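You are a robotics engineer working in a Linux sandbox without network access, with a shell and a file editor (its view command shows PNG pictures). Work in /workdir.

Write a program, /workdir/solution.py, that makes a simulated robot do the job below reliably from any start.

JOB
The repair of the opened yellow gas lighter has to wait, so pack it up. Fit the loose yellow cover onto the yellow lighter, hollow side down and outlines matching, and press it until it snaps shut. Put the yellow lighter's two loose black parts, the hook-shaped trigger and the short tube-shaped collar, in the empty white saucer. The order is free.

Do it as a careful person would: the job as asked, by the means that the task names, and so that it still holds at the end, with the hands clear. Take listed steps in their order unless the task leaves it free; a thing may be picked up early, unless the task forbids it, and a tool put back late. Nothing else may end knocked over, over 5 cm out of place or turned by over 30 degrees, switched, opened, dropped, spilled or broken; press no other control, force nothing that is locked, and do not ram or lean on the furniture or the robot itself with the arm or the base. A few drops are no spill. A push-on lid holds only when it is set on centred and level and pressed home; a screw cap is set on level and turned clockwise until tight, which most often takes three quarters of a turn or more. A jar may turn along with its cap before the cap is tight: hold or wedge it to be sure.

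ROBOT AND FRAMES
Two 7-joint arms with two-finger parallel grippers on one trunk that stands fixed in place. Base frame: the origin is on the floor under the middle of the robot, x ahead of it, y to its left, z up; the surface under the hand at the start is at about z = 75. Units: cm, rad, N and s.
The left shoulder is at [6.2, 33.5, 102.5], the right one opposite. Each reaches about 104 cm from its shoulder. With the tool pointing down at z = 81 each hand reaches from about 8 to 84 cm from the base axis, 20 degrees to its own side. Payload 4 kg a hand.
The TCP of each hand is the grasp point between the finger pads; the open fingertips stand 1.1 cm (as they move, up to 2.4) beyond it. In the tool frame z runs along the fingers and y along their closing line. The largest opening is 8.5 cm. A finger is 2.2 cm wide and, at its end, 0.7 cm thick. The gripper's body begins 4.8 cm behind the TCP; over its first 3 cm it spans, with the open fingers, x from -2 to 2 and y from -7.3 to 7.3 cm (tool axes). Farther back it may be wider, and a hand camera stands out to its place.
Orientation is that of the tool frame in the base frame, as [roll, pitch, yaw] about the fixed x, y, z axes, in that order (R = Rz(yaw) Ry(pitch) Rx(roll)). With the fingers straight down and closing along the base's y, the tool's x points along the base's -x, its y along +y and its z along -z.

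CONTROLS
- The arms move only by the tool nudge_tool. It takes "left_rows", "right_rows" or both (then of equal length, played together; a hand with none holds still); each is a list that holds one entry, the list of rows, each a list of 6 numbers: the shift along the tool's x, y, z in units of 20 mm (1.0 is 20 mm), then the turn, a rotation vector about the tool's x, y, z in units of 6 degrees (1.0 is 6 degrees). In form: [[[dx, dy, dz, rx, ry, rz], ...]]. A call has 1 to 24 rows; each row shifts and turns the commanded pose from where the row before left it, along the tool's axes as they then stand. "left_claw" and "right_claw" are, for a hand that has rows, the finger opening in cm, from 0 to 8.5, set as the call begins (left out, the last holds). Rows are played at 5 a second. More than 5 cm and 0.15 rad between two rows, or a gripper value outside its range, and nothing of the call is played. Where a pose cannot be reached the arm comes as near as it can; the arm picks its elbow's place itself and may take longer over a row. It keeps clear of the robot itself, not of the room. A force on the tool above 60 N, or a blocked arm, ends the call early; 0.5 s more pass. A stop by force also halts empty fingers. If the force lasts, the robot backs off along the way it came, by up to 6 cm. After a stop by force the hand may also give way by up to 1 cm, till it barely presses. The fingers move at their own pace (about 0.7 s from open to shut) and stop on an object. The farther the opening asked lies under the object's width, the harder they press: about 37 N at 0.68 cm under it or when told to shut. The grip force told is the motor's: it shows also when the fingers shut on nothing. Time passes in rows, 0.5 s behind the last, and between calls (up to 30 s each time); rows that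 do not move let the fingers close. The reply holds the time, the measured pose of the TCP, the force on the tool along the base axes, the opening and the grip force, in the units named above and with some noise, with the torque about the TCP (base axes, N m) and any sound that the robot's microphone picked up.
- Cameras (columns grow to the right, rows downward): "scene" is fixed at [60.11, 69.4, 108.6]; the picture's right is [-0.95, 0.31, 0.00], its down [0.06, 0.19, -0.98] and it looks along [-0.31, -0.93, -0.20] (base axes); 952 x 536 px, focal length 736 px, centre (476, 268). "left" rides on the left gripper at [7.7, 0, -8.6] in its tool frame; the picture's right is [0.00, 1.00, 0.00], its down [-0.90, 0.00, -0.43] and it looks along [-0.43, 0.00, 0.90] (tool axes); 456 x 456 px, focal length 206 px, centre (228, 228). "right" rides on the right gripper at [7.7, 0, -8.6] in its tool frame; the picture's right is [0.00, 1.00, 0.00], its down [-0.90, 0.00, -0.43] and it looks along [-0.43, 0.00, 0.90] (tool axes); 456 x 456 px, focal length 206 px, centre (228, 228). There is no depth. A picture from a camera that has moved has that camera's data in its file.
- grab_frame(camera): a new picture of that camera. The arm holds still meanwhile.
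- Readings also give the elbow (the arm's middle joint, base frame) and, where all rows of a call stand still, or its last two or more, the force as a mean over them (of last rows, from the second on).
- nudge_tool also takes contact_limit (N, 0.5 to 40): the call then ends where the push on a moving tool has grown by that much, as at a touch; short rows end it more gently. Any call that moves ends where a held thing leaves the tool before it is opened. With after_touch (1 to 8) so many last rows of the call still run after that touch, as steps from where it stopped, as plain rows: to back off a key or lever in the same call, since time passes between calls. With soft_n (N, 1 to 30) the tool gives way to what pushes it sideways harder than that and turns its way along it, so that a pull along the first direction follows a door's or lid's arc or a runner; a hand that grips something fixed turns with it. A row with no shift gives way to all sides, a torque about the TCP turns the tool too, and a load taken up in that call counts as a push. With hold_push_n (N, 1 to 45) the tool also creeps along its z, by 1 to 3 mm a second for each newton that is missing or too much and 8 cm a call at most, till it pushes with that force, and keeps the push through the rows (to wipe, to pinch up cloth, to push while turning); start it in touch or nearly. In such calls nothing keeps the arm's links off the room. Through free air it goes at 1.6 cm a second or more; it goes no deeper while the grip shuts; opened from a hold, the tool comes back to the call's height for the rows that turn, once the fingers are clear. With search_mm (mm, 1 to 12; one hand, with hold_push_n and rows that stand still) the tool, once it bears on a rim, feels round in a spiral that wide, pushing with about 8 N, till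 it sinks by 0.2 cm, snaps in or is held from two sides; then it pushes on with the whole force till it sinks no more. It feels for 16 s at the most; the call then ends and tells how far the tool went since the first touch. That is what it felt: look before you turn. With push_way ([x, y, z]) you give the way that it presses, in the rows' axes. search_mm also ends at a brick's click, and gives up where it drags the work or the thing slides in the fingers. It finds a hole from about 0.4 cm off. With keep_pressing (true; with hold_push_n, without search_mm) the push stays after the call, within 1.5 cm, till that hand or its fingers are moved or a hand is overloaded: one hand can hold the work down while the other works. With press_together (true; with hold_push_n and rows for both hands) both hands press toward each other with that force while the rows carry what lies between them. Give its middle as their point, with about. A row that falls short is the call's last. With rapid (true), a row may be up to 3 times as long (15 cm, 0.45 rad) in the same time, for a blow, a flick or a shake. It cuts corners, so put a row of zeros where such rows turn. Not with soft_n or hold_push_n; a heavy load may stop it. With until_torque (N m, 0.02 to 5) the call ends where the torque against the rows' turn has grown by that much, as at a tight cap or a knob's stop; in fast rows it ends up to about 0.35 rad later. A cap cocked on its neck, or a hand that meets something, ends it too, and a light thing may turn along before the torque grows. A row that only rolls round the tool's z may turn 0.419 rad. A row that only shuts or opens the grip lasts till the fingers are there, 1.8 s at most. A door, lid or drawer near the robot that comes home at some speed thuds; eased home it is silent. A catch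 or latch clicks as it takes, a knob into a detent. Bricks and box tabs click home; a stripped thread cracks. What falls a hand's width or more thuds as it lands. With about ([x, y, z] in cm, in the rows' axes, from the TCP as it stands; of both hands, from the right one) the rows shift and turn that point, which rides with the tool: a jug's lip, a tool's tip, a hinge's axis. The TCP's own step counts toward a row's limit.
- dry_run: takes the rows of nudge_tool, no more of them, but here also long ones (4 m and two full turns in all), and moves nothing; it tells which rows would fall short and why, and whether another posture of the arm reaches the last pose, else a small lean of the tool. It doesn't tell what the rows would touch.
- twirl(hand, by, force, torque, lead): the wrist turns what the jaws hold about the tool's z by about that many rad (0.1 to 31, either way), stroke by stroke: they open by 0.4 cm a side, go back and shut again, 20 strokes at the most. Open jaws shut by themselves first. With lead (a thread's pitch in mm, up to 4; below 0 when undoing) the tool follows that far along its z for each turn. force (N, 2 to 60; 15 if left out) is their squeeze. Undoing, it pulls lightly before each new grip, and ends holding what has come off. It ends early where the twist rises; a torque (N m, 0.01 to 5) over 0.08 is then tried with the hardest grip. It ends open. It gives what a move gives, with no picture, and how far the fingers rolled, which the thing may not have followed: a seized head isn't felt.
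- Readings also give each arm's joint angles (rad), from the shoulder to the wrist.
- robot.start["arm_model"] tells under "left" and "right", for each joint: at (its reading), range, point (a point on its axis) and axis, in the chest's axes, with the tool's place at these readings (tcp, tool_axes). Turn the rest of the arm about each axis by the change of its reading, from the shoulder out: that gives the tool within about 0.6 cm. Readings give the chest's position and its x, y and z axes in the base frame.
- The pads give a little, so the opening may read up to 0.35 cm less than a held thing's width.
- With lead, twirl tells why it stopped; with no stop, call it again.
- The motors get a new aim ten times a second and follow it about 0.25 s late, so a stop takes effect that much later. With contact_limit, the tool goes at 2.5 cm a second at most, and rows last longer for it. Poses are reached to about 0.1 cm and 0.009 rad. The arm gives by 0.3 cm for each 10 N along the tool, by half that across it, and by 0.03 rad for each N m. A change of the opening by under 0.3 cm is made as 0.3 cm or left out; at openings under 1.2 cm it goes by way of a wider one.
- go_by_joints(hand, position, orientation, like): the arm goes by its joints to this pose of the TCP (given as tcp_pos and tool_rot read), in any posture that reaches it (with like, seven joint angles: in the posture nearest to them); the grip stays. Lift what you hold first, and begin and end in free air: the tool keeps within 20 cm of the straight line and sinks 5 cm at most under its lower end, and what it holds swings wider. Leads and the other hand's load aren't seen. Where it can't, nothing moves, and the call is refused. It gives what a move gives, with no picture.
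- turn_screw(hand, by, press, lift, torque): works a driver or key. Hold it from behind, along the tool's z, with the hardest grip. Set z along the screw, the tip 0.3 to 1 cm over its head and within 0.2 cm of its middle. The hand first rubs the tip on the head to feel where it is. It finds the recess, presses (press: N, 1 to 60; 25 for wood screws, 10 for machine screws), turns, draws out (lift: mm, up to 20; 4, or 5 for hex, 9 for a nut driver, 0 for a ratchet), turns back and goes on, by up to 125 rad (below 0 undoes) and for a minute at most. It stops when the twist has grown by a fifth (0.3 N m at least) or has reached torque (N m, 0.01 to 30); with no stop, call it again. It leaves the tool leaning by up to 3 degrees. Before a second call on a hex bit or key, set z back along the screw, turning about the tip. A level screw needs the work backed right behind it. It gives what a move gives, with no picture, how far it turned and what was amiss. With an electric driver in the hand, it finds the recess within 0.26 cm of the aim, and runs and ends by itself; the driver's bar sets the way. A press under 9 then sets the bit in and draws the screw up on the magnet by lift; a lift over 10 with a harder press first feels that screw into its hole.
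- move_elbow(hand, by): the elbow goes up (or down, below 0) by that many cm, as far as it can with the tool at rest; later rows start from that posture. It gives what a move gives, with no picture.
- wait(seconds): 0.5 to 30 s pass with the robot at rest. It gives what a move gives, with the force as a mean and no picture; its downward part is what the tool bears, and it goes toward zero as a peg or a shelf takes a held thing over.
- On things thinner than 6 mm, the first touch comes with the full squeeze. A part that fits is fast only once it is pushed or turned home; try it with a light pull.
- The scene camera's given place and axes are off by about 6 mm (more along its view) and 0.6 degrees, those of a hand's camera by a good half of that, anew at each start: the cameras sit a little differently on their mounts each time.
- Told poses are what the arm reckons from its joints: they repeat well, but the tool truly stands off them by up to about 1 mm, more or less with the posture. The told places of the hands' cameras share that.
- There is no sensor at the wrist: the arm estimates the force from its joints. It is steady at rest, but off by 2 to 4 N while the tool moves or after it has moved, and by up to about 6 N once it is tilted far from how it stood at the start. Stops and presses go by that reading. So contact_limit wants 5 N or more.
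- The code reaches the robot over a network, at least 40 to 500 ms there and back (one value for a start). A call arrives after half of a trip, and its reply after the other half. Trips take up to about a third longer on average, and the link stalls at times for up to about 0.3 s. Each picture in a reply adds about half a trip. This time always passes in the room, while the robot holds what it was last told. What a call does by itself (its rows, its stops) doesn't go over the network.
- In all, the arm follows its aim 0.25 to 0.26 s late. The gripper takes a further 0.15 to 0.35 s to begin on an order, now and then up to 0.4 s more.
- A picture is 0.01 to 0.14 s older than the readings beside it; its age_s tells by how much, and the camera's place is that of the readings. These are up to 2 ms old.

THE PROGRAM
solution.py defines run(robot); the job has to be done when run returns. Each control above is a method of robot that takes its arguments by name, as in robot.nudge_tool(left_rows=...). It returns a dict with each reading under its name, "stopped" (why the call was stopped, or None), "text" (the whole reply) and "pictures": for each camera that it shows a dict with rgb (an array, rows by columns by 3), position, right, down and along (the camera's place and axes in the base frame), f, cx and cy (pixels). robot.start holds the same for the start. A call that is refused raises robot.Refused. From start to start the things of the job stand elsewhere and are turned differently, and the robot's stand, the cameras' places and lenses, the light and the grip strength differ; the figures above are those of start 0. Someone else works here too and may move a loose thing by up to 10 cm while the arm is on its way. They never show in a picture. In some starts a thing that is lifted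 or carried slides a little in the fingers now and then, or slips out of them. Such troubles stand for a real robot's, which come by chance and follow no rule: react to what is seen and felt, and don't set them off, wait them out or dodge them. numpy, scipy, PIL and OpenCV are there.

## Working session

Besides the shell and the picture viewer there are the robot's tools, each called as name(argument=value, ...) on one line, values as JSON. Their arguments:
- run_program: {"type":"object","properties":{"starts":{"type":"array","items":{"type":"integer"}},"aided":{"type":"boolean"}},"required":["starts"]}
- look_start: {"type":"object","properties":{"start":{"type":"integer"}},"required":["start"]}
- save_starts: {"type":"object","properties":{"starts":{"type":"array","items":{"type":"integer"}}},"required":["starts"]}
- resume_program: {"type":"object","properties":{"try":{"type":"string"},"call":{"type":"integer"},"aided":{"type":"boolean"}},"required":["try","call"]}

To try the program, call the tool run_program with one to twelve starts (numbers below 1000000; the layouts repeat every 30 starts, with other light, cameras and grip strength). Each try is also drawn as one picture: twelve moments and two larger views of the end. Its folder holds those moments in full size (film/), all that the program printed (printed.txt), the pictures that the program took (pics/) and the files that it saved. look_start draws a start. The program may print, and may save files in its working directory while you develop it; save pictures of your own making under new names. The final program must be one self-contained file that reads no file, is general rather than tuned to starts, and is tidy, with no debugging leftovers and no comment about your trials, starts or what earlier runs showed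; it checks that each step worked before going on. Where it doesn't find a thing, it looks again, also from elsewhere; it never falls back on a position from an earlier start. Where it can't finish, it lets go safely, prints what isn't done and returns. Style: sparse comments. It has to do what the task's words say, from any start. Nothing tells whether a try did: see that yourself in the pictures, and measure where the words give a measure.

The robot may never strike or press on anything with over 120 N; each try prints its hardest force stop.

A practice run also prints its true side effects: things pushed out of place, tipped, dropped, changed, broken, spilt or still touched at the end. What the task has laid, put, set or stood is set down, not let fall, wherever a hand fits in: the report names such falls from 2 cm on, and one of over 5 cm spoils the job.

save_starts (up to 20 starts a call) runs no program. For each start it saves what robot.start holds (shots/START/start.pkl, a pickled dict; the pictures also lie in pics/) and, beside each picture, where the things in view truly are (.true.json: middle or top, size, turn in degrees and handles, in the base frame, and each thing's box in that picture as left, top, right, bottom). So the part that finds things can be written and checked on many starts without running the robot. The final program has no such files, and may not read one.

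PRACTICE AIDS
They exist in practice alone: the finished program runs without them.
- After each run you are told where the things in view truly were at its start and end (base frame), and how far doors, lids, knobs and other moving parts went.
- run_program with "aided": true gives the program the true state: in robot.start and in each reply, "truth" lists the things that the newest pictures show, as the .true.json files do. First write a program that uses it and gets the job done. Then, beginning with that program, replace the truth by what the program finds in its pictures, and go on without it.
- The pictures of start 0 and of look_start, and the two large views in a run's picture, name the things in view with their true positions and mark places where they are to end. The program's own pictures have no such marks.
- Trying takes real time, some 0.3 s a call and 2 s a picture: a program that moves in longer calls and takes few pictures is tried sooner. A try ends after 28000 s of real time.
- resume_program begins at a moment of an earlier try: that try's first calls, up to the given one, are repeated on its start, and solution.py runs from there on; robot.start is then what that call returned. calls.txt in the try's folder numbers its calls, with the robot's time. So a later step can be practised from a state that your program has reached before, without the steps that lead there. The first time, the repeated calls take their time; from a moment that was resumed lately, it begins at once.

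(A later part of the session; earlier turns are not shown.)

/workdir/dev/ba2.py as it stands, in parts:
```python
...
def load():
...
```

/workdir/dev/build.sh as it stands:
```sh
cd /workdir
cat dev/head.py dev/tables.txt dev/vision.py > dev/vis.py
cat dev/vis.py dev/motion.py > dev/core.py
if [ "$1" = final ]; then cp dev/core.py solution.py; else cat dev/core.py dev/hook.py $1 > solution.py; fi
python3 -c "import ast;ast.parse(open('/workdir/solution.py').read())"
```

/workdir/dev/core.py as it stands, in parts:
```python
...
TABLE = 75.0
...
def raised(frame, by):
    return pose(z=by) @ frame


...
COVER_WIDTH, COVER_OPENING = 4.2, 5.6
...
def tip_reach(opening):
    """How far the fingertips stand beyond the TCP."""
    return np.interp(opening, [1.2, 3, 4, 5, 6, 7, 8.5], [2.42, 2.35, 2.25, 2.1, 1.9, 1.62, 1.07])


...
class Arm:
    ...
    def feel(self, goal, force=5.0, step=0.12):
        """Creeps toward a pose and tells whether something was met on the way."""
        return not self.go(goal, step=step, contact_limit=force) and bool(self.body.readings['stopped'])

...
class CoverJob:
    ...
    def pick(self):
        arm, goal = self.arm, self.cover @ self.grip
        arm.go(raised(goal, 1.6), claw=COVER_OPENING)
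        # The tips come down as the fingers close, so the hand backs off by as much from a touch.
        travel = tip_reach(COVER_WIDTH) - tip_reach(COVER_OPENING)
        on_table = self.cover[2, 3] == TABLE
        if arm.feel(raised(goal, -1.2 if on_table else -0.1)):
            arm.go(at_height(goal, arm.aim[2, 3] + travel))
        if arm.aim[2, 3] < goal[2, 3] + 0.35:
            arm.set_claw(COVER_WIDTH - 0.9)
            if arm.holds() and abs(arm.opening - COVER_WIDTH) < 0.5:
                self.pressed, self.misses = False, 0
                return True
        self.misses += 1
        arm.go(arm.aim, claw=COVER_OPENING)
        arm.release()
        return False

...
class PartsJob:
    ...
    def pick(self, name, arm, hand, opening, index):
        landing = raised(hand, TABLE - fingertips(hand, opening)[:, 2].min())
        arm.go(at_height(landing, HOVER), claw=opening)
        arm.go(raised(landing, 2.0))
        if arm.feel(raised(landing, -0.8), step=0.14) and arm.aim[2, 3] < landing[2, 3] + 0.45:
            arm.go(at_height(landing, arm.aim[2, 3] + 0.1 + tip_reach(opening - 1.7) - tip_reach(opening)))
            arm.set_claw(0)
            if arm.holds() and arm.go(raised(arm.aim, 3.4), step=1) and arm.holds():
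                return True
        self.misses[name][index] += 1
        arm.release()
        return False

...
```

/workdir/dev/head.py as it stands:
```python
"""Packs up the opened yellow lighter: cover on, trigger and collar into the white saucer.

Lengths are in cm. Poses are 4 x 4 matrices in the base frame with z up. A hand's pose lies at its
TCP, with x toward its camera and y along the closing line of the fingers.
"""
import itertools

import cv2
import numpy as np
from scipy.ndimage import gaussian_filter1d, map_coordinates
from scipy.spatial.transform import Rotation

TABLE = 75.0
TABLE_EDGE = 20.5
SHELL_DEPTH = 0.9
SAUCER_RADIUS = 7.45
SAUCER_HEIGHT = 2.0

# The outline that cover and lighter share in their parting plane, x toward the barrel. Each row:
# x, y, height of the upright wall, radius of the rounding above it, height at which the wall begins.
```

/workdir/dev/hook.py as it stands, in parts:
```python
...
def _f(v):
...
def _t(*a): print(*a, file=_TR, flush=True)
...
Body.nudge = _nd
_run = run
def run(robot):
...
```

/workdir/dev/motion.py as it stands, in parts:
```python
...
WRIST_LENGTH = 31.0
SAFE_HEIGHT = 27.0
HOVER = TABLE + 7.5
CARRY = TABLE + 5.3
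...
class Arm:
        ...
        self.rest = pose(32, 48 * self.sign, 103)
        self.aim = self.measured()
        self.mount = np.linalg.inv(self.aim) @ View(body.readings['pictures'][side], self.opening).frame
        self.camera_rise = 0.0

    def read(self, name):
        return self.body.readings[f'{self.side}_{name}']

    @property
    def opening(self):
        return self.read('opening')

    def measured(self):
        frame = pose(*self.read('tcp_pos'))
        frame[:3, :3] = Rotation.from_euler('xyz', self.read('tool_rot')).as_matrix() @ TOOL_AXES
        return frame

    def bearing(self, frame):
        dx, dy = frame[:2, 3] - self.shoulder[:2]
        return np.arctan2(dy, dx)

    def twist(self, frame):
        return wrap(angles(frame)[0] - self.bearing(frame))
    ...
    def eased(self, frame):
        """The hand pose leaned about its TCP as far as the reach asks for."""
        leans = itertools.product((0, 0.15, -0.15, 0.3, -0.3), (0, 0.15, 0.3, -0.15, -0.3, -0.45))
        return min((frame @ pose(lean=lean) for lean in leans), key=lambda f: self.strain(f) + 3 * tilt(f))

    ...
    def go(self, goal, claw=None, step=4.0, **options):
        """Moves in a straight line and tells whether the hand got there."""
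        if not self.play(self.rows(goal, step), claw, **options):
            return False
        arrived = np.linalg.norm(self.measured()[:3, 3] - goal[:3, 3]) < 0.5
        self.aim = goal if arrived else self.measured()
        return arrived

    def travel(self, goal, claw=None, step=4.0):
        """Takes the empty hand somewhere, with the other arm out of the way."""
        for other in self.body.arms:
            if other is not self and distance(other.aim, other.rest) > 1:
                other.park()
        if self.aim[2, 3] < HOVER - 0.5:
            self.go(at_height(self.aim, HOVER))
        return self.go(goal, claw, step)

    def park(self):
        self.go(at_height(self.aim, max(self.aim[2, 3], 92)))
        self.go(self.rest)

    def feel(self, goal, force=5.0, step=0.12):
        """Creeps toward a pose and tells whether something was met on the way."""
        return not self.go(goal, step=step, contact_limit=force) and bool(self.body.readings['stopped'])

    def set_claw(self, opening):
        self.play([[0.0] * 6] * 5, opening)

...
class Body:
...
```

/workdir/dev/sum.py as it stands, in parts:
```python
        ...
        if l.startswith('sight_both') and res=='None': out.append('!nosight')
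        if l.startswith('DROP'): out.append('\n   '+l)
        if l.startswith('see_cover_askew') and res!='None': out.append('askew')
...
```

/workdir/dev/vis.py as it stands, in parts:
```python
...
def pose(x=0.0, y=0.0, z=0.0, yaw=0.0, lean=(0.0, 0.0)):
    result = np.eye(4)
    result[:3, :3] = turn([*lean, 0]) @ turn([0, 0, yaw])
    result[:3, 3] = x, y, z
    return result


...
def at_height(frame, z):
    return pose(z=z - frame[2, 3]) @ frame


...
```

```bash
cd /workdir; python3 - <<'E'
import glob,json,numpy as np
from scipy.spatial.transform import Rotation as R
for p in sorted(glob.glob('runs/024_start123/pics/*.json'))[3:]:
    j=json.load(open(p)); r,d,a=(np.array(j[k]) for k in('right','down','along'))
    z=-0.43*d+0.9*a; x=-0.9*d-0.43*a; z/=np.linalg.norm(z); x/=np.linalg.norm(x)
    tcp=np.array(j['position'])-7.7*x+8.6*z
    if int(p.split('/')[-1][:3])>=60: print(p.split('/')[-1][:5],tcp.round(0),'yaw%.0f'%np.degrees(np.arctan2(x[1],x[0])),'z',z[:2].round(2))
E
sed -n 88,135p runs/024_start123/calls.txt | awk '{printf "%s:%s%s ",$1,$2,substr($4,1,1)}'; echo; grep "^go" runs/025_start123/trace.txt | grep left | awk '{print}' | sed -E 's/\{.*\}//; s/ z[0-9.]+ o.* J/ J/' | awk 'NR%3==0' | cut -c1-150
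```

```text
060_l [39. 15. 79.] yaw-0 z [ 0.03 -0.01]
069_l [35. 17. 85.] yaw-29 z [-0.   -0.01]
072_l [ 35.  23. 105.] yaw34 z [ 0.01 -0.  ]
074_l [ 35.  31. 105.] yaw34 z [-0.  0.]
079_r [ 35. -15. 105.] yaw35 z [0. 0.]
081_r [ 35.  -7. 105.] yaw35 z [0. 0.]
083_r [ 51.   1. 105.] yaw35 z [ 0.29 -0.  ]
085_r [ 51.   9. 105.] yaw36 z [0.3 0. ]
088_r [34. -4. 91.] yaw47 z [0. 0.]
091_r [ 33.  19. 102.] yaw63 z [-0. -0.]
093_r [34. 23. 82.] yaw96 z [-0. -0.]
102_r [32. -5. 81.] yaw47 z [0. 0.]
110_r [33. -4. 91.] yaw48 z [-0. -0.]
114_l [ 35.   5. 105.] yaw-34 z [0. 0.]
117_l [ 35.  13. 105.] yaw-35 z [ 0. -0.]
121_r [ 35. -33. 105.] yaw-35 z [0.01 0.  ]
123_r [ 35. -25. 105.] yaw-35 z [-0. -0.]
126_r [ 51. -17. 105.] yaw-36 z [ 0.3 -0. ]
128_r [ 51.  -9. 105.] yaw-36 z [ 0.29 -0.  ]
133_l [ 70.   5. 102.] yaw-24 z [ 0.4  -0.18]
135_l [72.  4. 94.] yaw-15 z [ 0.36 -0.11]
150_l [45.  3. 89.] yaw-34 z [ 0.12 -0.  ]
152_l [64.  6. 85.] yaw-8 z [0.24 0.02]
155_l [65.  6. 85.] yaw-8 z [0.24 0.01]
168_l [45.  3. 89.] yaw-32 z [ 0.09 -0.  ]
170_l [68.  8. 84.] yaw3 z [0.26 0.04]
172_l [69.  8. 84.] yaw3 z [0.26 0.04]
185_l [46.  3. 89.] yaw-31 z [0.09 0.  ]
187_l [74. 10. 82.] yaw-77 z [ 0.09 -0.43]
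189_l [74.  3. 83.] yaw-84 z [ 0.15 -0.29]
199_l [45.  2. 89.] yaw-45 z [ 0.07 -0.04]
204_r [74.  4. 83.] yaw52 z [0.26 0.35]
208_l [74.  4. 82.] yaw-85 z [ 0.14 -0.28]
210_l [74.  3. 83.] yaw-92 z [ 0.12 -0.44]
221_l [43.  1. 89.] yaw-56 z [ 0.03 -0.07]
223_l [49.  2. 88.] yaw-45 z [ 0.08 -0.06]
226_l [70.  5. 90.] yaw-25 z [ 0.27 -0.12]
234_l [38.  3. 81.] yaw-53 z [ 0.01 -0.08]
241_l [38.  2. 84.] yaw-52 z [ 0.01 -0.07]
88:146.9g 89:148.2n 90:151.4n 91:154.3n 92:154.4g 93:155.6n 94:155.7g 95:156.6n 96:159.1n 97:161.1n 98:161.2g 99:162.3n 100:162.4g 101:164.3n 102:164.3g 103:165.6n 104:165.7g 105:170.2n 106:173.2n 107:177.8n 108:177.9g 109:179.7n 110:179.8g 111:183.0n 112:183.8n 113:189.3n 114:192.5n 115:194.4n 116:199.8n 117:205.2n 118:206.8n 119:208.8n 120:209.6n 121:212.0n 122:212.1g 123:214.5n 124:214.6g 125:216.3n 126:216.3g 127:218.6n 128:219.4n 129:225.3n 130:230.7n 131:236.5n 132:240.7n 133:242.6n 134:243.6n 135:244.4n 
go (left <38.09 22.02 103.06 y-0.1 l-0.1,0.1>)  -> True t16 J[ 0.41  0.1   0.09  1.81 -0.01  1.23 -0.31] E[ 10.  32. 144.]
go (left <39.73 29.18 91.00 y-7.3 l0.0,0.0> 8.50 4.00)  -> True t44 J[ 0.27  0.26  0.2   2.06 -0.07  0.83  0.1 ] E[ 17.  31. 143.]
go (left <42.63 27.10 76.05 y-90.2 l0.0,0.0>)  -> False t55 J[ 0.07  0.63 -0.11  2.1   0.16  0.42  1.26] E[ 31.  32. 137.]
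go (left <35.00 21.39 80.30 y-0.3 l0.0,0.0>)  -> True t62 J[ 0.6   0.47  0.29  2.28 -0.32  0.42 -0.03] E[ 22.  23. 140.]
go (left <39.02 15.37 77.70 y-0.5 l-0.2,-0.2>)  -> False t69 J[ 0.7   0.6   0.3   2.1  -0.37  0.48 -0.12] E[ 25.  18. 137.]
go (left <35.09 17.36 85.00 y-29.2 l0.0,0.0> 8.50 4.00)  -> True t77 J[ 0.68  0.37  0.24  2.17 -0.15  0.62  0.19] E[ 18.  24. 142.]
go (left <31.51 23.22 102.00 y-22.1 l0.0,0.0> 8.50 4.00)  -> True t102 J[ 0.62 -0.05  0.25  2.    0.02  1.19  0.  ] E[  5.  35. 145.]
go (left <34.81 20.52 79.16 y-66.0 l0.0,0.0>)  -> True t108 J[ 0.48  0.5   0.11  2.27 -0.14  0.37  0.9 ] E[ 24.  24. 139.]
go (left <34.81 20.52 82.50 y-66.0 l0.0,0.0>)  -> True t118 J[ 0.51  0.41  0.13  2.25 -0.11  0.5   0.86] E[ 21.  25. 141.]
go (left <34.71 26.12 82.50 y-66.0 l0.0,0.0> 8.50 4.00)  -> True t124 J[ 0.32  0.38  0.11  2.3  -0.1   0.46  1.02] E[ 21.  29. 142.]
go (left <34.71 26.12 76.36 y-66.0 l0.0,0.0>)  -> False t131 J[ 0.28  0.54  0.07  2.35 -0.12  0.26  1.04] E[ 27.  27. 138.]
go (left <32.92 2.52 80.88 y-49.1 l0.0,0.0>)  -> True t138 J[ 1.01  0.58  0.23  1.97 -0.22  0.61  0.22] E[ 19.  14. 138.]
go (left <36.10 -2.86 82.50 y-49.1 l-0.0,-0.1>)  -> True t146 J[ 1.02  0.64  0.23  1.75 -0.2   0.77  0.16] E[ 20.  12. 136.]
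go (left <35.00 31.00 105.00 y34.4 l0.0,0.0> 8.50 4.00)  -> True t153 J[ 0.78 -0.06  0.69  1.89  0.04  1.29 -0.7 ] E[  5.  35. 145.]
go (left <69.83 5.53 102.00 y-23.7 l-6.9,-15.7> 8.50 4.00)  -> True t179 J[ 0.56  0.78  0.39  0.85 -0.31  1.26  0.16] E[ 31.  18. 132.]
go (left <74.29 3.39 79.54 y6.0 l1.8,-17.1>)  -> True t186 J[ 0.67  1.14  0.54  0.87 -0.4   0.96 -0.4 ] E[ 37.  10. 120.]
go (left <74.29 3.39 81.26 y6.0 l1.8,-17.1>)  -> True t194 J[ 0.66  1.11  0.54  0.88 -0.39  0.97 -0.4 ] E[ 36.  10. 121.]
go (left <38.95 -0.70 76.00 y-49.3 l0.0,0.0>)  -> False t203 J[ 0.92  0.72  0.19  1.76 -0.2   0.68  0.25] E[ 23.  11. 134.]
go (left <34.29 0.65 92.00 y-49.4 l-0.1,0.1>)  -> True t209 J[ 1.    0.42  0.22  1.76 -0.11  0.96  0.12] E[ 16.  19. 141.]
```

```bash
cd /workdir; cat > solution.py <<'E'
def run(robot):
    s = robot.start
    for side in ('left', 'right'):
        print(side, s[f'{side}_tcp_pos'], s[f'{side}_joint angles'], s[f'{side}_elbow'])
    print(s['text'][:300])
E
sed -n 45,87p runs/024_start123/calls.txt | awk '{printf "%s:%s%s ",$1,$2,substr($4,1,1)}'
```

```text
45:78.9g 46:81.5n 47:81.6g 48:82.5n 49:85.5n 50:88.4n 51:90.3n 52:91.5n 53:92.8n 54:92.9g 55:96.5n 56:96.6g 57:98.0n 58:98.0g 59:98.9n 60:100.5n 61:103.0n 62:103.1g 63:104.3n 64:104.4g 65:106.0n 66:106.1g 67:107.6n 68:107.7g 69:110.0n 70:110.1g 71:120.3n 72:120.4g 73:122.2n 74:122.3g 75:124.4n 76:125.4n 77:129.8n 78:130.6n 79:132.6n 80:133.9n 81:136.5n 82:136.6g 83:138.1n 84:142.2n 85:144.2n 86:145.2n 87:146.9n 
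```

resume_program(try="024_start123", call=96)

```text
start 123: the program ran to its end; ended at 159 s after 0 calls; force stops 0; side effects: none; picture: runs/026_start123/film.png
truly, at the start (base frame, cm): gas lighter middle [43.1, 15.5, 75.7], turned 0.0 degrees; lighter trigger middle [34.4, 21.7, 75.4], turned 14.0 degrees; parts saucer middle [36.4, -1.2, 76.0], turned 59.0 degrees; lighter collar middle [74.0, 3.4, 75.9], turned -174.0 degrees; tweezers middle [60.5, 52.6, 75.4], turned -8.0 degrees; tweezer arm middle [60.0, 53.1, 75.4], turned to -0.0 degrees (shut 0.0, open 4.0); pliers middle [59.8, 61.2, 75.8], turned -22.0 degrees; tape roll middle [67.2, 39.5, 76.3], turned -70.0 degrees; tape tile middle [73.5, 47.5, 75.1], turned -82.0 degrees; lighter cover middle [42.5, 28.7, 75.5], turned -90.0 degrees; small screwdriver middle [67.5, 4.3, 75.8], turned 51.0 degrees; yellow lighter flame lever middle [35.7, 13.8, 75.9], turned to 0.0 degrees (shut -14.0, open 14.0); ignition wire middle [40.5, 15.8, 76.1]; magnifying glass middle [62.0, 81.0, 75.9], turned -65.0 degrees; gas hose middle [39.8, 15.5, 75.6]; yellow lighter gas lever middle [36.6, 15.1, 76.1], slid to -0.0 (shut 0.0, open 0.4)
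truly, at the end (base frame, cm): gas lighter middle [43.2, 15.5, 75.7], turned 0.0 degrees; lighter trigger middle [37.0, -2.6, 76.0], turned -54.0 degrees; parts saucer middle [36.4, -1.2, 76.0], turned 59.0 degrees; lighter collar middle [74.0, 3.4, 75.9], turned -174.0 degrees; candle snuffer middle [58.6, -46.7, 76.6], turned -78.0 degrees; tweezers middle [60.5, 52.6, 75.4], turned -8.0 degrees; tweezer arm middle [60.0, 53.1, 75.4], turned to -0.0 degrees (shut 0.0, open 4.0); pliers middle [59.8, 61.2, 75.8], turned -22.0 degrees; lighter cover middle [37.5, 15.5, 76.4], turned 0.0 degrees; sponge middle [68.0, -51.0, 76.6]; tape roll middle [67.2, 39.5, 76.3], turned -70.0 degrees
truly, parts that move: tweezer arm turns from 0 (shut) to 4 (open) degrees: -0 at the start, -0 to -0 on the way, -0 at the end; yellow lighter flame lever turns from -14 (shut) to 14 (open) degrees: 0 at the start, 0 to 0 on the way, 0 at the end; yellow lighter gas lever slides from 0 (shut) to 4 (open) mm: -0 at the start, -0 to -0 on the way, -0 at the end
left [32.15, 48.12, 102.91] [1.019, -0.15, 1.433, 1.932, 0.154, 1.23, 0.356] [4.0, 38.41, 144.22]
right [31.9, -48.14, 102.78] [-0.407, 0.009, 0.131, 1.915, -0.005, 1.22, 0.536] [6.2, -33.72, 144.59]
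time: 159.1
left_tcp_pos: [32.15, 48.12, 102.91]
left_tool_rot: [3.14, -0.004, 0.004]
left_contact_force: [-2.5, -1.7, -2.3]
left_ft_torque: [0.05, -0.46, -0.06]
left_opening: 8.5
left_finger_force: 0.1
left_joint angles: [1.019, -0.15, 1.433, 1.932, 0.154, 1.23, 0.356]
left_elbow: [4.0, 38.41, 144.
```

```bash
cd /workdir; python3 - <<'E'
s=open('dev/motion.py').read()
s=s.replace("""SAFE_HEIGHT = 27.0
""","""REST_JOINTS = [-0.5, 0.0, 0.0, 1.9, 0.0, 1.2, 0.5]
SAFE_HEIGHT = 27.0
""")
s=s.replace("""    def measured(self):
""","""    @property
    def wound_up(self):
        \"\"\"Near the shoulder the first and third joints can turn against each other, which costs reach.\"\"\"
        return abs(self.read('joint angles')[2]) > 0.85

    def measured(self):
""")
s=s.replace("""    def travel(self, goal, claw=None, step=4.0):
""","""    def travel(self, goal, claw=None):
""")
s=s.replace("""        if self.aim[2, 3] < HOVER - 0.5:
            self.go(at_height(self.aim, HOVER))
        return self.go(goal, claw, step)
""","""        if self.wound_up:
            self.park()
        if self.aim[2, 3] < HOVER - 0.5:
            self.go(at_height(self.aim, HOVER))
        self.go(goal, claw)
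""")
s=s.replace("""        self.go(self.rest)

""","""        self.go(self.rest)
        if self.wound_up:
            with contextlib.suppress(self.body.robot.Refused):
                self.body.readings = self.body.robot.go_by_joints(
                    hand=self.side, position=self.rest[:3, 3].tolist(), orientation=[np.pi, 0, 0], like=REST_JOINTS)
            self.aim = self.measured()

""")
open('dev/motion.py','w').write(s)
h=open('dev/head.py').read()
h=h.replace("import itertools","import contextlib\nimport itertools")
open('dev/head.py','w').write(h)
E
grep -n "travel(" dev/motion.py
cat > dev/x4.py <<'E'

class _Proxy:
    def __init__(self, robot):
        self.r = robot
        self.start = dict(robot.start, pictures={s: robot.grab_frame(camera=s)['pictures'][s] for s in ('left', 'right')})
    def __getattr__(self, n): return getattr(self.r, n)
def run(robot):
    body = Body(_Proxy(robot)); arm = body.arms[0]
    def tell(w): print(w, _f(arm.measured()), np.array(arm.read('joint angles')), arm.read('elbow'), body.readings['time'])
    high = arm.eased(pose(74, 3.4, 102, arm.bearing(pose(74, 3.4))) @ pose(x=-4)); low = pose(74, 3.4, 84, 0.1, (0, -0.3))
    tell('start'); arm.go(high); tell('high, as before'); arm.go(low); tell('low, as before')
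    arm.park(); tell('parked'); print(body.readings['text'][-250:].replace('\n', ' '))
    arm.travel(high); tell('high'); arm.travel(low); tell('low'); arm.park(); tell('parked')
E
sh dev/build.sh dev/x4.py
```

```text
116:    def travel(self, goal, claw=None):
171:        self.travel(self.eased(above @ pose(x=-4)), claw=8.5)
209:                arm.travel(pose(*change[:3, 3]) @ station @ pose(y=offset, yaw=angles(change)[0]), claw=8.5)
301:            self.arm.travel(levelled(self.cover @ self.grip, HOVER), claw=8.5)
535:        arm.travel(at_height(hand, HOVER), claw=8.5)
```

resume_program(try="024_start123", call=106)

```text
start 123: the program ran to its end; ended at 199 s after 11 calls; force stops 0; side effects: none; picture: runs/027_start123/film.png
truly, at the start (base frame, cm): gas lighter middle [43.1, 15.5, 75.7], turned 0.0 degrees; lighter trigger middle [34.4, 21.7, 75.4], turned 14.0 degrees; parts saucer middle [36.4, -1.2, 76.0], turned 59.0 degrees; lighter collar middle [74.0, 3.4, 75.9], turned -174.0 degrees; tweezers middle [60.5, 52.6, 75.4], turned -8.0 degrees; tweezer arm middle [60.0, 53.1, 75.4], turned to -0.0 degrees (shut 0.0, open 4.0); pliers middle [59.8, 61.2, 75.8], turned -22.0 degrees; tape roll middle [67.2, 39.5, 76.3], turned -70.0 degrees; tape tile middle [73.5, 47.5, 75.1], turned -82.0 degrees; lighter cover middle [42.5, 28.7, 75.5], turned -90.0 degrees; small screwdriver middle [67.5, 4.3, 75.8], turned 51.0 degrees; yellow lighter flame lever middle [35.7, 13.8, 75.9], turned to 0.0 degrees (shut -14.0, open 14.0); ignition wire middle [40.5, 15.8, 76.1]; magnifying glass middle [62.0, 81.0, 75.9], turned -65.0 degrees; gas hose middle [39.8, 15.5, 75.6]; yellow lighter gas lever middle [36.6, 15.1,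 76.1], slid to -0.0 (shut 0.0, open 0.4)
truly, at the end (base frame, cm): gas lighter middle [43.2, 15.5, 75.7], turned 0.0 degrees; lighter trigger middle [37.0, -2.6, 76.0], turned -54.0 degrees; parts saucer middle [36.4, -1.2, 76.0], turned 59.0 degrees; lighter collar middle [74.0, 3.4, 75.9], turned -174.0 degrees; candle snuffer middle [58.6, -46.7, 76.6], turned -78.0 degrees; pliers middle [59.8, 61.2, 75.8], turned -22.0 degrees; lighter cover middle [37.5, 15.5, 76.4], turned 0.0 degrees; ignition wire middle [40.6, 15.8, 76.1]; gas hose middle [39.8, 15.5, 75.6]; sponge middle [68.0, -51.0, 76.6]
truly, parts that move: tweezer arm turns from 0 (shut) to 4 (open) degrees: -0 at the start, -0 to -0 on the way, -0 at the end; yellow lighter flame lever turns from -14 (shut) to 14 (open) degrees: 0 at the start, 0 to 0 on the way, 0 at the end; yellow lighter gas lever slides from 0 (shut) to 4 (open) mm: -0 at the start, -0 to -0 on the way, -0 at the end
start <32.18 48.07 102.90 y0.1 l0.0,-0.2> [ 1.02 -0.15  1.43  1.93  0.15  1.23  0.35] [4.0, 38.31, 144.22] 173.2
high, as before <70.24 4.84 102.06 y-23.8 l-10.5,-23.1> [ 3.07 -0.85  2.07  1.11  0.91  1.13 -0.46] [37.31, 33.81, 130.58] 177.3
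low, as before <71.45 4.42 95.97 y-13.5 l-7.0,-21.4> [ 3.06 -1.15  1.65  1.09  1.41  1.39 -0.78] [44.1, 34.8, 120.19] 178.7
parked <32.03 47.98 102.96 y0.2 l0.2,0.1> [-0.38  0.01  0.14  1.91  0.    1.23  0.52] [6.21, 33.59, 144.6] 189.2
1] right_opening: 8.5 right_finger_force: 0.1 right_joint angles: [-0.48, 0.01, 0.058, 1.908, -0.003, 1.229, 0.534] right_elbow: [6.1, -33.7, 144.6] chest position: [-0.01, -0.0, 102.49] chest axes: [[1.0, 0.0, 0.0], [0.0, 1.0, 0.0], [0.0, 0.0, 1.0]]
high <70.26 4.89 102.29 y-24.2 l-10.7,-23.6> [ 0.34  0.67 -0.14  1.09  0.11  0.94 -0.05] [30.59, 24.89, 135.7] 192.8
low <73.91 3.14 84.34 y5.6 l-0.3,-17.4> [ 0.49  1.03  0.07  0.88  0.08  0.96 -0.59] [37.98, 16.41, 124.21] 194.4
parked <32.03 48.05 102.98 y-0.2 l-0.2,-0.4> [-0.3   0.    0.24  1.91 -0.01  1.22  0.55] [6.09, 33.59, 144.6] 199.3
```

```bash
cd /workdir; python3 - <<'E'
s=open('dev/motion.py').read()
a="""        arm.go(raised(goal, 1.6), claw=COVER_OPENING)
        # The tips come down as the fingers close, so the hand backs off by as much from a touch.
        travel = tip_reach(COVER_WIDTH) - tip_reach(COVER_OPENING)
        on_table = self.cover[2, 3] == TABLE
        if arm.feel(raised(goal, -1.2 if on_table else -0.1)):
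"""
b="""        depth = 1.2 if self.cover[2, 3] == TABLE else 0.1
        # The tips come down as the fingers close, so the hand backs off by as much from a touch.
        travel = tip_reach(COVER_WIDTH) - tip_reach(COVER_OPENING)
        if arm.go(raised(goal, 1.6), claw=COVER_OPENING) and arm.feel(raised(goal, -depth)):
"""
assert a in s; s=s.replace(a,b)
a="""        arm.go(raised(landing, 2.0))
        if arm.feel(raised(landing, -0.8), step=0.14) and arm.aim[2, 3] < landing[2, 3] + 0.45:
"""
b="""        touched = arm.go(raised(landing, 2.0)) and arm.feel(raised(landing, -0.8), step=0.14)
        if touched and arm.aim[2, 3] < landing[2, 3] + 0.45:
"""
assert a in s; s=s.replace(a,b)
open('dev/motion.py','w').write(s)
h=open('dev/hook.py').read()
h=h.replace("_run = run","_trav = Arm.travel\ndef _tv(self, *a, **k):\n    if self.wound_up: _t('WOUND', self.side, _f(self.aim), self.read('joint angles'))\n    _trav(self, *a, **k)\nArm.travel = _tv\n_park = Arm.park\ndef _pk2(self):\n    n = self.body.readings['time']; _park(self); _t('parked', self.side, self.read('joint angles'), _f(self.aim))\nArm.park = _pk2\n_run = run")
open('dev/hook.py','w').write(h)
m=open('dev/sum.py').read()
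m=m.replace("        if l.startswith('DROP')","        if l.startswith('WOUND'): out.append('W'+l[6])\n        if l.startswith('DROP')")
open('dev/sum.py','w').write(m)
E
sh dev/build.sh; awk 'length>120{print FILENAME": "FNR": "length}' dev/core.py
```

```text
(no output)
```

run_program(starts=[123,112,117,127,120,114], aided=true)

```text
start 123: the program ran to its end; ended at 196 s after 105 calls; force stops 0; side effects: none; picture: runs/028_start123/film.png
truly, at the start (base frame, cm): gas lighter middle [43.1, 15.5, 75.7], turned 0.0 degrees; lighter trigger middle [34.4, 21.7, 75.4], turned 14.0 degrees; parts saucer middle [36.4, -1.2, 76.0], turned 59.0 degrees; lighter collar middle [74.0, 3.4, 75.9], turned -174.0 degrees; tweezers middle [60.5, 52.6, 75.4], turned -8.0 degrees; tweezer arm middle [60.0, 53.1, 75.4], turned to -0.0 degrees (shut 0.0, open 4.0); pliers middle [59.8, 61.2, 75.8], turned -22.0 degrees; tape roll middle [67.2, 39.5, 76.3], turned -70.0 degrees; tape tile middle [73.5, 47.5, 75.1], turned -82.0 degrees; lighter cover middle [42.5, 28.7, 75.5], turned -90.0 degrees; small screwdriver middle [67.5, 4.3, 75.8], turned 51.0 degrees; yellow lighter flame lever middle [35.7, 13.8, 75.9], turned to 0.0 degrees (shut -14.0, open 14.0); ignition wire middle [40.5, 15.8, 76.1]; magnifying glass middle [62.0, 81.0, 75.9], turned -65.0 degrees; gas hose middle [39.8, 15.5, 75.6]; yellow lighter gas lever middle [36.6, 15.1, 76.1], slid to -0.0 (shut 0.0, open 0.4)
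truly, at the end (base frame, cm): gas lighter middle [43.1, 15.4, 75.7], turned 0.0 degrees; lighter trigger middle [35.0, -1.8, 76.0], turned 27.0 degrees; parts saucer middle [36.4, -1.3, 76.0], turned 59.0 degrees; lighter collar middle [38.0, 0.0, 76.4], turned 138.0 degrees; candle snuffer middle [58.6, -46.7, 76.6], turned -78.0 degrees; lighter cover middle [37.5, 15.4, 76.4], turned 0.0 degrees; ignition wire middle [40.5, 15.7, 76.1]; sponge middle [68.0, -51.0, 76.6]; tape roll middle [67.2, 39.5, 76.3], turned -70.0 degrees
truly, parts that move: tweezer arm turns from 0 (shut) to 4 (open) degrees: -0 at the start, -0 to -0 on the way, -0 at the end; yellow lighter flame lever turns from -14 (shut) to 14 (open) degrees: 0 at the start, 0 to 0 on the way, 0 at the end; yellow lighter gas lever slides from 0 (shut) to 4 (open) mm: -0 at the start, -0 to -0 on the way, -0 at the end; yellow lighter igniter button slides from 0 (shut) to 4 (open) mm: -0 at the start, -0 to -0 on the way, -0 at the end
pictures 27

start 112: the program ran to its end; ended at 215 s after 123 calls; force stops 0; side effects: none; picture: runs/028_start112/film.png
truly, at the start (base frame, cm): gas lighter middle [46.3, 7.6, 75.7], turned 178.0 degrees; lighter trigger middle [51.4, -0.2, 75.4], turned 53.0 degrees; parts saucer middle [44.0, -19.6, 76.0], turned -73.0 degrees; lighter collar middle [79.0, -1.6, 75.9], turned -174.0 degrees; lighter cover middle [47.5, 23.7, 75.5], turned -90.0 degrees; yellow lighter flame lever middle [53.8, 9.0, 75.9], turned to 0.0 degrees (shut -14.0, open 14.0); yellow lighter gas lever middle [52.8, 7.7, 76.1], slid to -0.0 (shut 0.0, open 0.4); ignition wire middle [48.9, 7.2, 76.1]; gas hose middle [49.6, 7.5, 75.7]; yellow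 lighter igniter button middle [51.6, 6.7, 75.9], slid to -0.0 (shut 0.0, open 0.4); small screwdriver middle [72.5, -0.7, 75.8], turned 51.0 degrees; tape roll middle [72.2, 34.5, 76.3], turned -70.0 degrees; tweezers middle [65.5, 47.6, 75.4], turned -8.0 degrees; nozzle insulator middle [68.7, 4.5, 75.4], turned -62.0 degrees; tweezer arm middle [65.0, 48.1, 75.4], turned to -0.0 degrees (shut 0.0, open 4.0); lace mat middle [75.0, 10.0, 75.0], its own corners [[62.6, 27.3, 75.0], [62.6, -7.4, 75.0], [87.4, -7.4, 75.0], [87.4, 27.3, 75.0]], 100% lying open
truly, at the end (base frame, cm): gas lighter middle [46.3, 7.5, 75.7], turned 177.0 degrees; lighter trigger middle [44.7, -21.2, 76.0], turned 98.0 degrees; parts saucer middle [44.0, -19.8, 76.0], turned -73.0 degrees; lighter collar middle [43.0, -18.2, 76.4], turned -161.0 degrees
truly, parts that move: yellow lighter flame lever turns from -14 (shut) to 14 (open) degrees: 0 at the start, 0 to 0 on the way, 0 at the end; yellow lighter gas lever slides from 0 (shut) to 4 (open) mm: -0 at the start, -0 to -0 on the way, -0 at the end; yellow lighter igniter button slides from 0 (shut) to 4 (open) mm: -0 at the start, -0 to -0 on the way, -0 at the end; tweezer arm turns from 0 (shut) to 4 (open) degrees: -0 at the start, -0 to -0 on the way, -0 at the end
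pictures 34

start 117: the program ran to its end; ended at 302 s after 142 calls; force stops 0; side effects: none; picture: runs/028_start117/film.png
truly, at the start (base frame, cm): gas lighter middle [40.2, 7.3, 75.7], turned 34.0 degrees; lighter trigger middle [48.8, 25.0, 75.4], turned 147.0 degrees; parts saucer middle [48.9, -19.8, 76.0], turned -74.0 degrees; lighter collar middle [74.0, 3.4, 75.9], turned -174.0 degrees; lighter cover middle [42.5, 28.7, 75.5], turned -90.0 degrees; small screwdriver middle [67.5, 4.3, 75.8], turned 51.0 degrees; yellow lighter flame lever middle [35.0, 1.7, 75.9], turned to 0.0 degrees (shut -14.0, open 14.0); yellow lighter gas lever middle [35.0, 3.3, 76.1], slid to -0.0 (shut 0.0, open 0.4); ignition wire middle [37.9, 6.0, 76.1]; gas hose middle [37.5, 5.3, 75.6]; yellow lighter igniter button middle [35.4, 4.8, 75.9], slid to -0.0 (shut 0.0, open 0.4); can cap middle [80.0, -38.0, 91.1], turned 110.0 degrees; tape roll middle [67.2, 39.5, 76.3], turned -70.0 degrees; butane can middle [80.0, -38.0, 82.8], turned 110.0 degrees; tweezers middle [60.5, 52.6, 75.4], turned -8.0 degrees; lace mat middle [70.0, 15.0, 75.0], its own corners [[57.6, 32.3, 75.0], [57.6, -2.4, 75.0], [82.4, -2.4, 75.0], [82.4, 32.3, 75.0]], 100% lying open
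truly, at the end (base frame, cm): gas lighter middle [40.2, 7.2, 75.7], turned 34.0 degrees; lighter trigger middle [48.7, -20.9, 76.0], turned 96.0 degrees; parts saucer middle [48.9, -19.8, 76.0], turned -74.0 degrees; lighter collar middle [47.1, -17.8, 76.3], turned -152.0 degrees; candle snuffer middle [58.6, -46.7, 76.6], turned -78.0 degrees; tweezers middle [60.5, 52.6, 75.4], turned -8.0 degrees; tweezer arm middle [60.0, 53.1, 75.4], turned to -0.0 degrees (shut 0.0, open 4.0); pliers middle [59.8, 61.2, 75.8], turned -22.0 degrees; sponge middle [68.0, -51.0, 76.6]
truly, parts that move: yellow lighter flame lever turns from -14 (shut) to 14 (open) degrees: 0 at the start, 0 to 0 on the way, 0 at the end; yellow lighter gas lever slides from 0 (shut) to 4 (open) mm: -0 at the start, -0 to -0 on the way, -0 at the end; yellow lighter igniter button slides from 0 (shut) to 4 (open) mm: -0 at the start, -0 to -0 on the way, -0 at the end; tweezer arm turns from 0 (shut) to 4 (open) degrees: -0 at the start, -0 to -0 on the way, -0 at the end; spray bottle trigger turns from 0 (shut) to 20 (open) degrees: -0 at the start, -0 to -0 on the way, -0 at the end
pictures 35

start 127: the program ran to its end; ended at 329 s after 163 calls; force stops 0; side effects: none; picture: runs/028_start127/film.png
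truly, at the start (base frame, cm): gas lighter middle [45.1, -8.4, 75.7], turned 50.0 degrees; lighter trigger middle [34.9, 13.0, 75.4], turned -163.0 degrees; parts saucer middle [49.0, -35.0, 76.0], turned 93.0 degrees; lighter collar middle [74.0, -6.6, 75.9], turned -174.0 degrees; lighter cover middle [42.5, 18.7, 75.5], turned -90.0 degrees; yellow lighter flame lever middle [41.6, -15.2, 75.9], turned to 0.0 degrees (shut -14.0, open 14.0); ignition wire middle [43.2, -10.2, 76.1]; gas hose middle [43.0, -11.0, 75.6]; nozzle insulator middle [63.7, -0.5, 75.4], turned -62.0 degrees; small screwdriver middle [67.5, -5.7, 75.8], turned 51.0 degrees; lace mat middle [70.0, 5.0, 75.0], its own corners [[57.6, 22.3, 75.0], [57.6, -12.4, 75.0], [82.4, -12.4, 75.0], [82.4, 22.3, 75.0]], 100% lying open; tape roll middle [67.2, 29.5, 76.3], turned -70.0 degrees; can cap middle [80.0, -48.0, 91.1], turned 110.0 degrees; case screw middle [76.6, 0.4, 75.2], turned -117.0 degrees
truly, at the end (base frame, cm): gas lighter middle [46.2, -9.4, 75.7], turned 48.0 degrees; lighter trigger middle [48.9, -36.6, 76.0], turned 77.0 degrees; parts saucer middle [49.0, -35.0, 76.0], turned 93.0 degrees; lighter collar middle [48.9, -33.3, 76.4], turned 180.0 degrees; pliers middle [59.8, 51.2, 75.8], turned -22.0 degrees; tweezers middle [60.5, 42.6, 75.4], turned -8.0 degrees; candle snuffer middle [58.6, -56.7, 76.6], turned -78.0 degrees; tweezer arm middle [60.0, 43.1, 75.4], turned to -0.0 degrees (shut 0.0, open 4.0); lighter cover middle [42.5, -13.6, 76.4], turned 48.0 degrees
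truly, parts that move: yellow lighter flame lever turns from -14 (shut) to 14 (open) degrees: 0 at the start, 0 to 0 on the way, 0 at the end; yellow lighter gas lever slides from 0 (shut) to 4 (open) mm: -0 at the start, -0 to -0 on the way, -0 at the end; tweezer arm turns from 0 (shut) to 4 (open) degrees: -0 at the start, -0 to -0 on the way, -0 at the end; yellow lighter igniter button slides from 0 (shut) to 4 (open) mm: -0 at the start, -0 to -0 on the way, -0 at the end
pictures 40

start 120: the program ran to its end; ended at 254 s after 131 calls; force stops 0; side effects: none; picture: runs/028_start120/film.png
truly, at the start (base frame, cm): gas lighter middle [38.1, -4.5, 75.7], turned 0.0 degrees; lighter trigger middle [35.8, -18.5, 75.4], turned -128.0 degrees; parts saucer middle [38.7, -46.5, 76.0], turned -93.0 degrees; lighter collar middle [69.0, -16.6, 75.9], turned -174.0 degrees; can cap middle [75.0, -58.0, 91.1], turned 110.0 degrees; candle snuffer middle [53.6, -66.7, 76.6], turned -78.0 degrees; butane can middle [75.0, -58.0, 82.8], turned 110.0 degrees; sponge middle [63.0, -71.0, 76.6]; nozzle insulator middle [58.7, -10.5, 75.4], turned -62.0 degrees; lace mat middle [65.0, -5.0, 75.0], its own corners [[52.6, 12.3, 75.0], [52.6, -22.4, 75.0], [77.4, -22.4, 75.0], [77.4, 12.3, 75.0]], 100% lying open; small screwdriver middle [62.5, -15.7, 75.8], turned 51.0 degrees; ignition wire middle [35.5, -4.2, 76.1]; gas hose middle [34.8, -4.5, 75.6]; lighter cover middle [37.5, 8.7, 75.5], turned -90.0 degrees; tape roll middle [62.2, 19.5, 76.3], turned -70.0 degrees; yellow lighter gas lever middle [31.6, -4.9, 76.1], slid to -0.0 (shut 0.0, open 0.4)
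truly, at the end (base frame, cm): gas lighter middle [38.2, -4.6, 75.7], turned 0.0 degrees; lighter trigger middle [37.9, -48.5, 76.0], turned -128.0 degrees; parts saucer middle [38.8, -46.4, 76.0], turned -92.0 degrees; lighter collar middle [39.8, -45.0, 76.3], turned 159.0 degrees; pliers middle [54.8, 41.2, 75.8], turned -22.0 degrees; tweezers middle [55.5, 32.6, 75.4], turned -8.0 degrees; tweezer arm middle [55.0, 33.1, 75.4], turned to -0.0 degrees (shut 0.0, open 4.0); candle snuffer middle [53.6, -66.7, 76.6], turned -78.0 degrees
truly, parts that move: yellow lighter gas lever slides from 0 (shut) to 4 (open) mm: -0 at the start, -0 to -0 on the way, -0 at the end; yellow lighter flame lever turns from -14 (shut) to 14 (open) degrees: 0 at the start, 0 to 0 on the way, 0 at the end; tweezer arm turns from 0 (shut) to 4 (open) degrees: -0 at the start, -0 to -0 on the way, -0 at the end; yellow lighter igniter button slides from 0 (shut) to 4 (open) mm: -0 at the start, -0 to -0 on the way, -0 at the end
pictures 36

start 114: the program ran to its end; ended at 260 s after 144 calls; force stops 0; side effects: none; picture: runs/028_start114/film.png
truly, at the start (base frame, cm): gas lighter middle [48.1, 5.5, 75.7], turned 0.0 degrees; lighter trigger middle [54.2, -1.0, 75.4], turned -114.0 degrees; parts saucer middle [51.5, -35.3, 76.0], turned 48.0 degrees; lighter collar middle [79.0, -6.6, 75.9], turned -174.0 degrees; lighter cover middle [47.5, 18.7, 75.5], turned -90.0 degrees; ignition wire middle [45.5, 5.8, 76.1]; yellow lighter igniter button middle [42.7, 6.1, 75.9], slid to -0.0 (shut 0.0, open 0.4); yellow lighter gas lever middle [41.6, 5.1, 76.1], slid to -0.0 (shut 0.0, open 0.4); gas hose middle [44.8, 5.5, 75.6]; yellow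 lighter flame lever middle [40.7, 3.8, 75.9], turned to 0.0 degrees (shut -14.0, open 14.0); small screwdriver middle [72.5, -5.7, 75.8], turned 51.0 degrees; nozzle insulator middle [68.7, -0.5, 75.4], turned -62.0 degrees; lace mat middle [75.0, 5.0, 75.0], its own corners [[62.6, 22.3, 75.0], [62.6, -12.4, 75.0], [87.4, -12.4, 75.0], [87.4, 22.3, 75.0]], 100% lying open; tape roll middle [72.2, 29.5, 76.3], turned -70.0 degrees; case screw middle [81.6, 0.4, 75.2], turned -117.0 degrees; can cap middle [85.0, -48.0, 91.1], turned 110.0 degrees
truly, at the end (base frame, cm): gas lighter middle [48.1, 5.4, 75.7], turned 0.0 degrees; lighter trigger middle [50.6, -36.6, 76.0], turned -104.0 degrees; parts saucer middle [51.5, -35.3, 76.0], turned 48.0 degrees; lighter collar middle [50.1, -33.4, 76.3], turned 179.0 degrees; tweezers middle [65.5, 42.6, 75.4], turned -8.0 degrees; candle snuffer middle [63.6, -56.7, 76.6], turned -78.0 degrees
truly, parts that move: yellow lighter igniter button slides from 0 (shut) to 4 (open) mm: -0 at the start, -0 to -0 on the way, -0 at the end; yellow lighter gas lever slides from 0 (shut) to 4 (open) mm: -0 at the start, -0 to -0 on the way, -0 at the end; yellow lighter flame lever turns from -14 (shut) to 14 (open) degrees: 0 at the start, 0 to 0 on the way, 0 at the end; tweezer arm turns from 0 (shut) to 4 (open) degrees: -0 at the start, -0 to -0 on the way, -0 at the end
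pictures 37
```

```bash
cd /workdir; python3 dev/sum.py 028; grep -h WOUND runs/028_*/trace.txt | cut -c1-150; cat runs/028_*/printed.txt; python3 - <<'E'
import glob,re,numpy as np
for d in sorted(glob.glob('/workdir/runs/028_*')):
    J=np.array([[float(x) for x in m.split()] for m in re.findall(r' J\[([^\]]*)\]',open(d+'/trace.txt').read())])
    print(d[-3:],'max|j|',abs(J).max(0),'min j2',J[:,1].min())
E
```

```text
112 CLf gap0.24 p22 p30 SNAP TIPS [] trR [t] Wr coR [ct] pics 34
114 CL !SLIP !nosight CL !SLIP CL gap0.20 p22 p30 SNAP TIPS [] trR [t] Wr coR [ct] pics 37
117 Wl Wl Wl CL !SLIP Wl CL Wl CL gap0.14 p22 SNAP [] trR [t] coR [ct] pics 35
120 CL!MISS CL !noseat gap0.13 p22 SNAP [] trR [t] Wr coR [ct] pics 36
123 CL gap0.12 p22 SNAP [] trL [t] coL [ct] pics 27
127 Wr Wr CL gap0.18 p22 CLf CLf !SLIP CLf gap0.23 p22 p30 SNAP TIPS [] trR [t] Wr coR [ct] pics 40
WOUND right <34.90 -24.94 105.01 y-34.4 l-0.1,0.0> [-0.618, 0.033, -0.895, 1.827, 0.028, 1.297, -0.887]
WOUND right <34.97 -25.01 105.05 y-34.8 l-0.1,0.1> [-0.627, 0.028, -0.899, 1.831, 0.024, 1.295, -0.883]
WOUND left <46.29 28.43 107.76 y179.9 l0.0,0.1> [-0.569, 0.37, -0.983, 1.471, 0.307, 1.464, 2.73]
WOUND left <37.92 14.10 103.08 y0.0 l-0.1,0.0> [-0.148, 0.276, -0.867, 1.693, 0.218, 1.274, -0.763]
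WOUND left <32.62 6.62 90.92 y-45.4 l-0.3,0.2> [0.159, 0.475, -0.852, 1.923, 0.435, 0.942, -0.424]
WOUND left <42.33 28.31 82.50 y-90.6 l-0.1,0.1> [-0.475, 0.66, -0.859, 2.063, 0.74, 0.756, 0.73]
WOUND left <42.03 28.10 82.50 y-92.8 l0.0,0.0> [-0.476, 0.661, -0.88, 2.079, 0.77, 0.756, 0.719]
WOUND right <64.85 -17.59 101.98 y15.3 l2.4,-8.3> [-0.127, 0.784, -0.902, 1.031, 0.635, 1.419, -0.346]
WOUND right <38.13 -23.97 102.98 y-0.0 l-0.1,-0.3> [-0.548, 0.166, -0.935, 1.805, 0.145, 1.236, -0.429]
WOUND right <37.98 -15.87 103.02 y0.0 l0.1,0.1> [-0.288, 0.279, -0.981, 1.721, 0.237, 1.272, -0.744]
WOUND right <69.84 -7.92 102.06 y21.8 l6.7,-16.1> [0.03, 0.883, -0.96, 0.897, 0.784, 1.333, -0.351]
pictures 34
pictures 37
pictures 35
pictures 36
pictures 27
pictures 40
112 max|j| [1.4  1.19 0.97 2.17 0.88 1.45 2.52] min j2 -0.04
114 max|j| [1.47 1.15 0.96 2.02 0.87 1.47 2.49] min j2 -0.04
117 max|j| [1.32 1.15 1.1  2.18 0.96 1.57 2.73] min j2 -0.03
120 max|j| [1.69 1.1  1.42 2.33 0.64 1.42 2.46] min j2 -0.27
123 max|j| [1.1  1.13 1.41 2.29 0.44 1.37 2.41] min j2 -0.26
127 max|j| [1.8  1.08 1.56 2.07 0.84 1.52 2.52] min j2 -0.17
```

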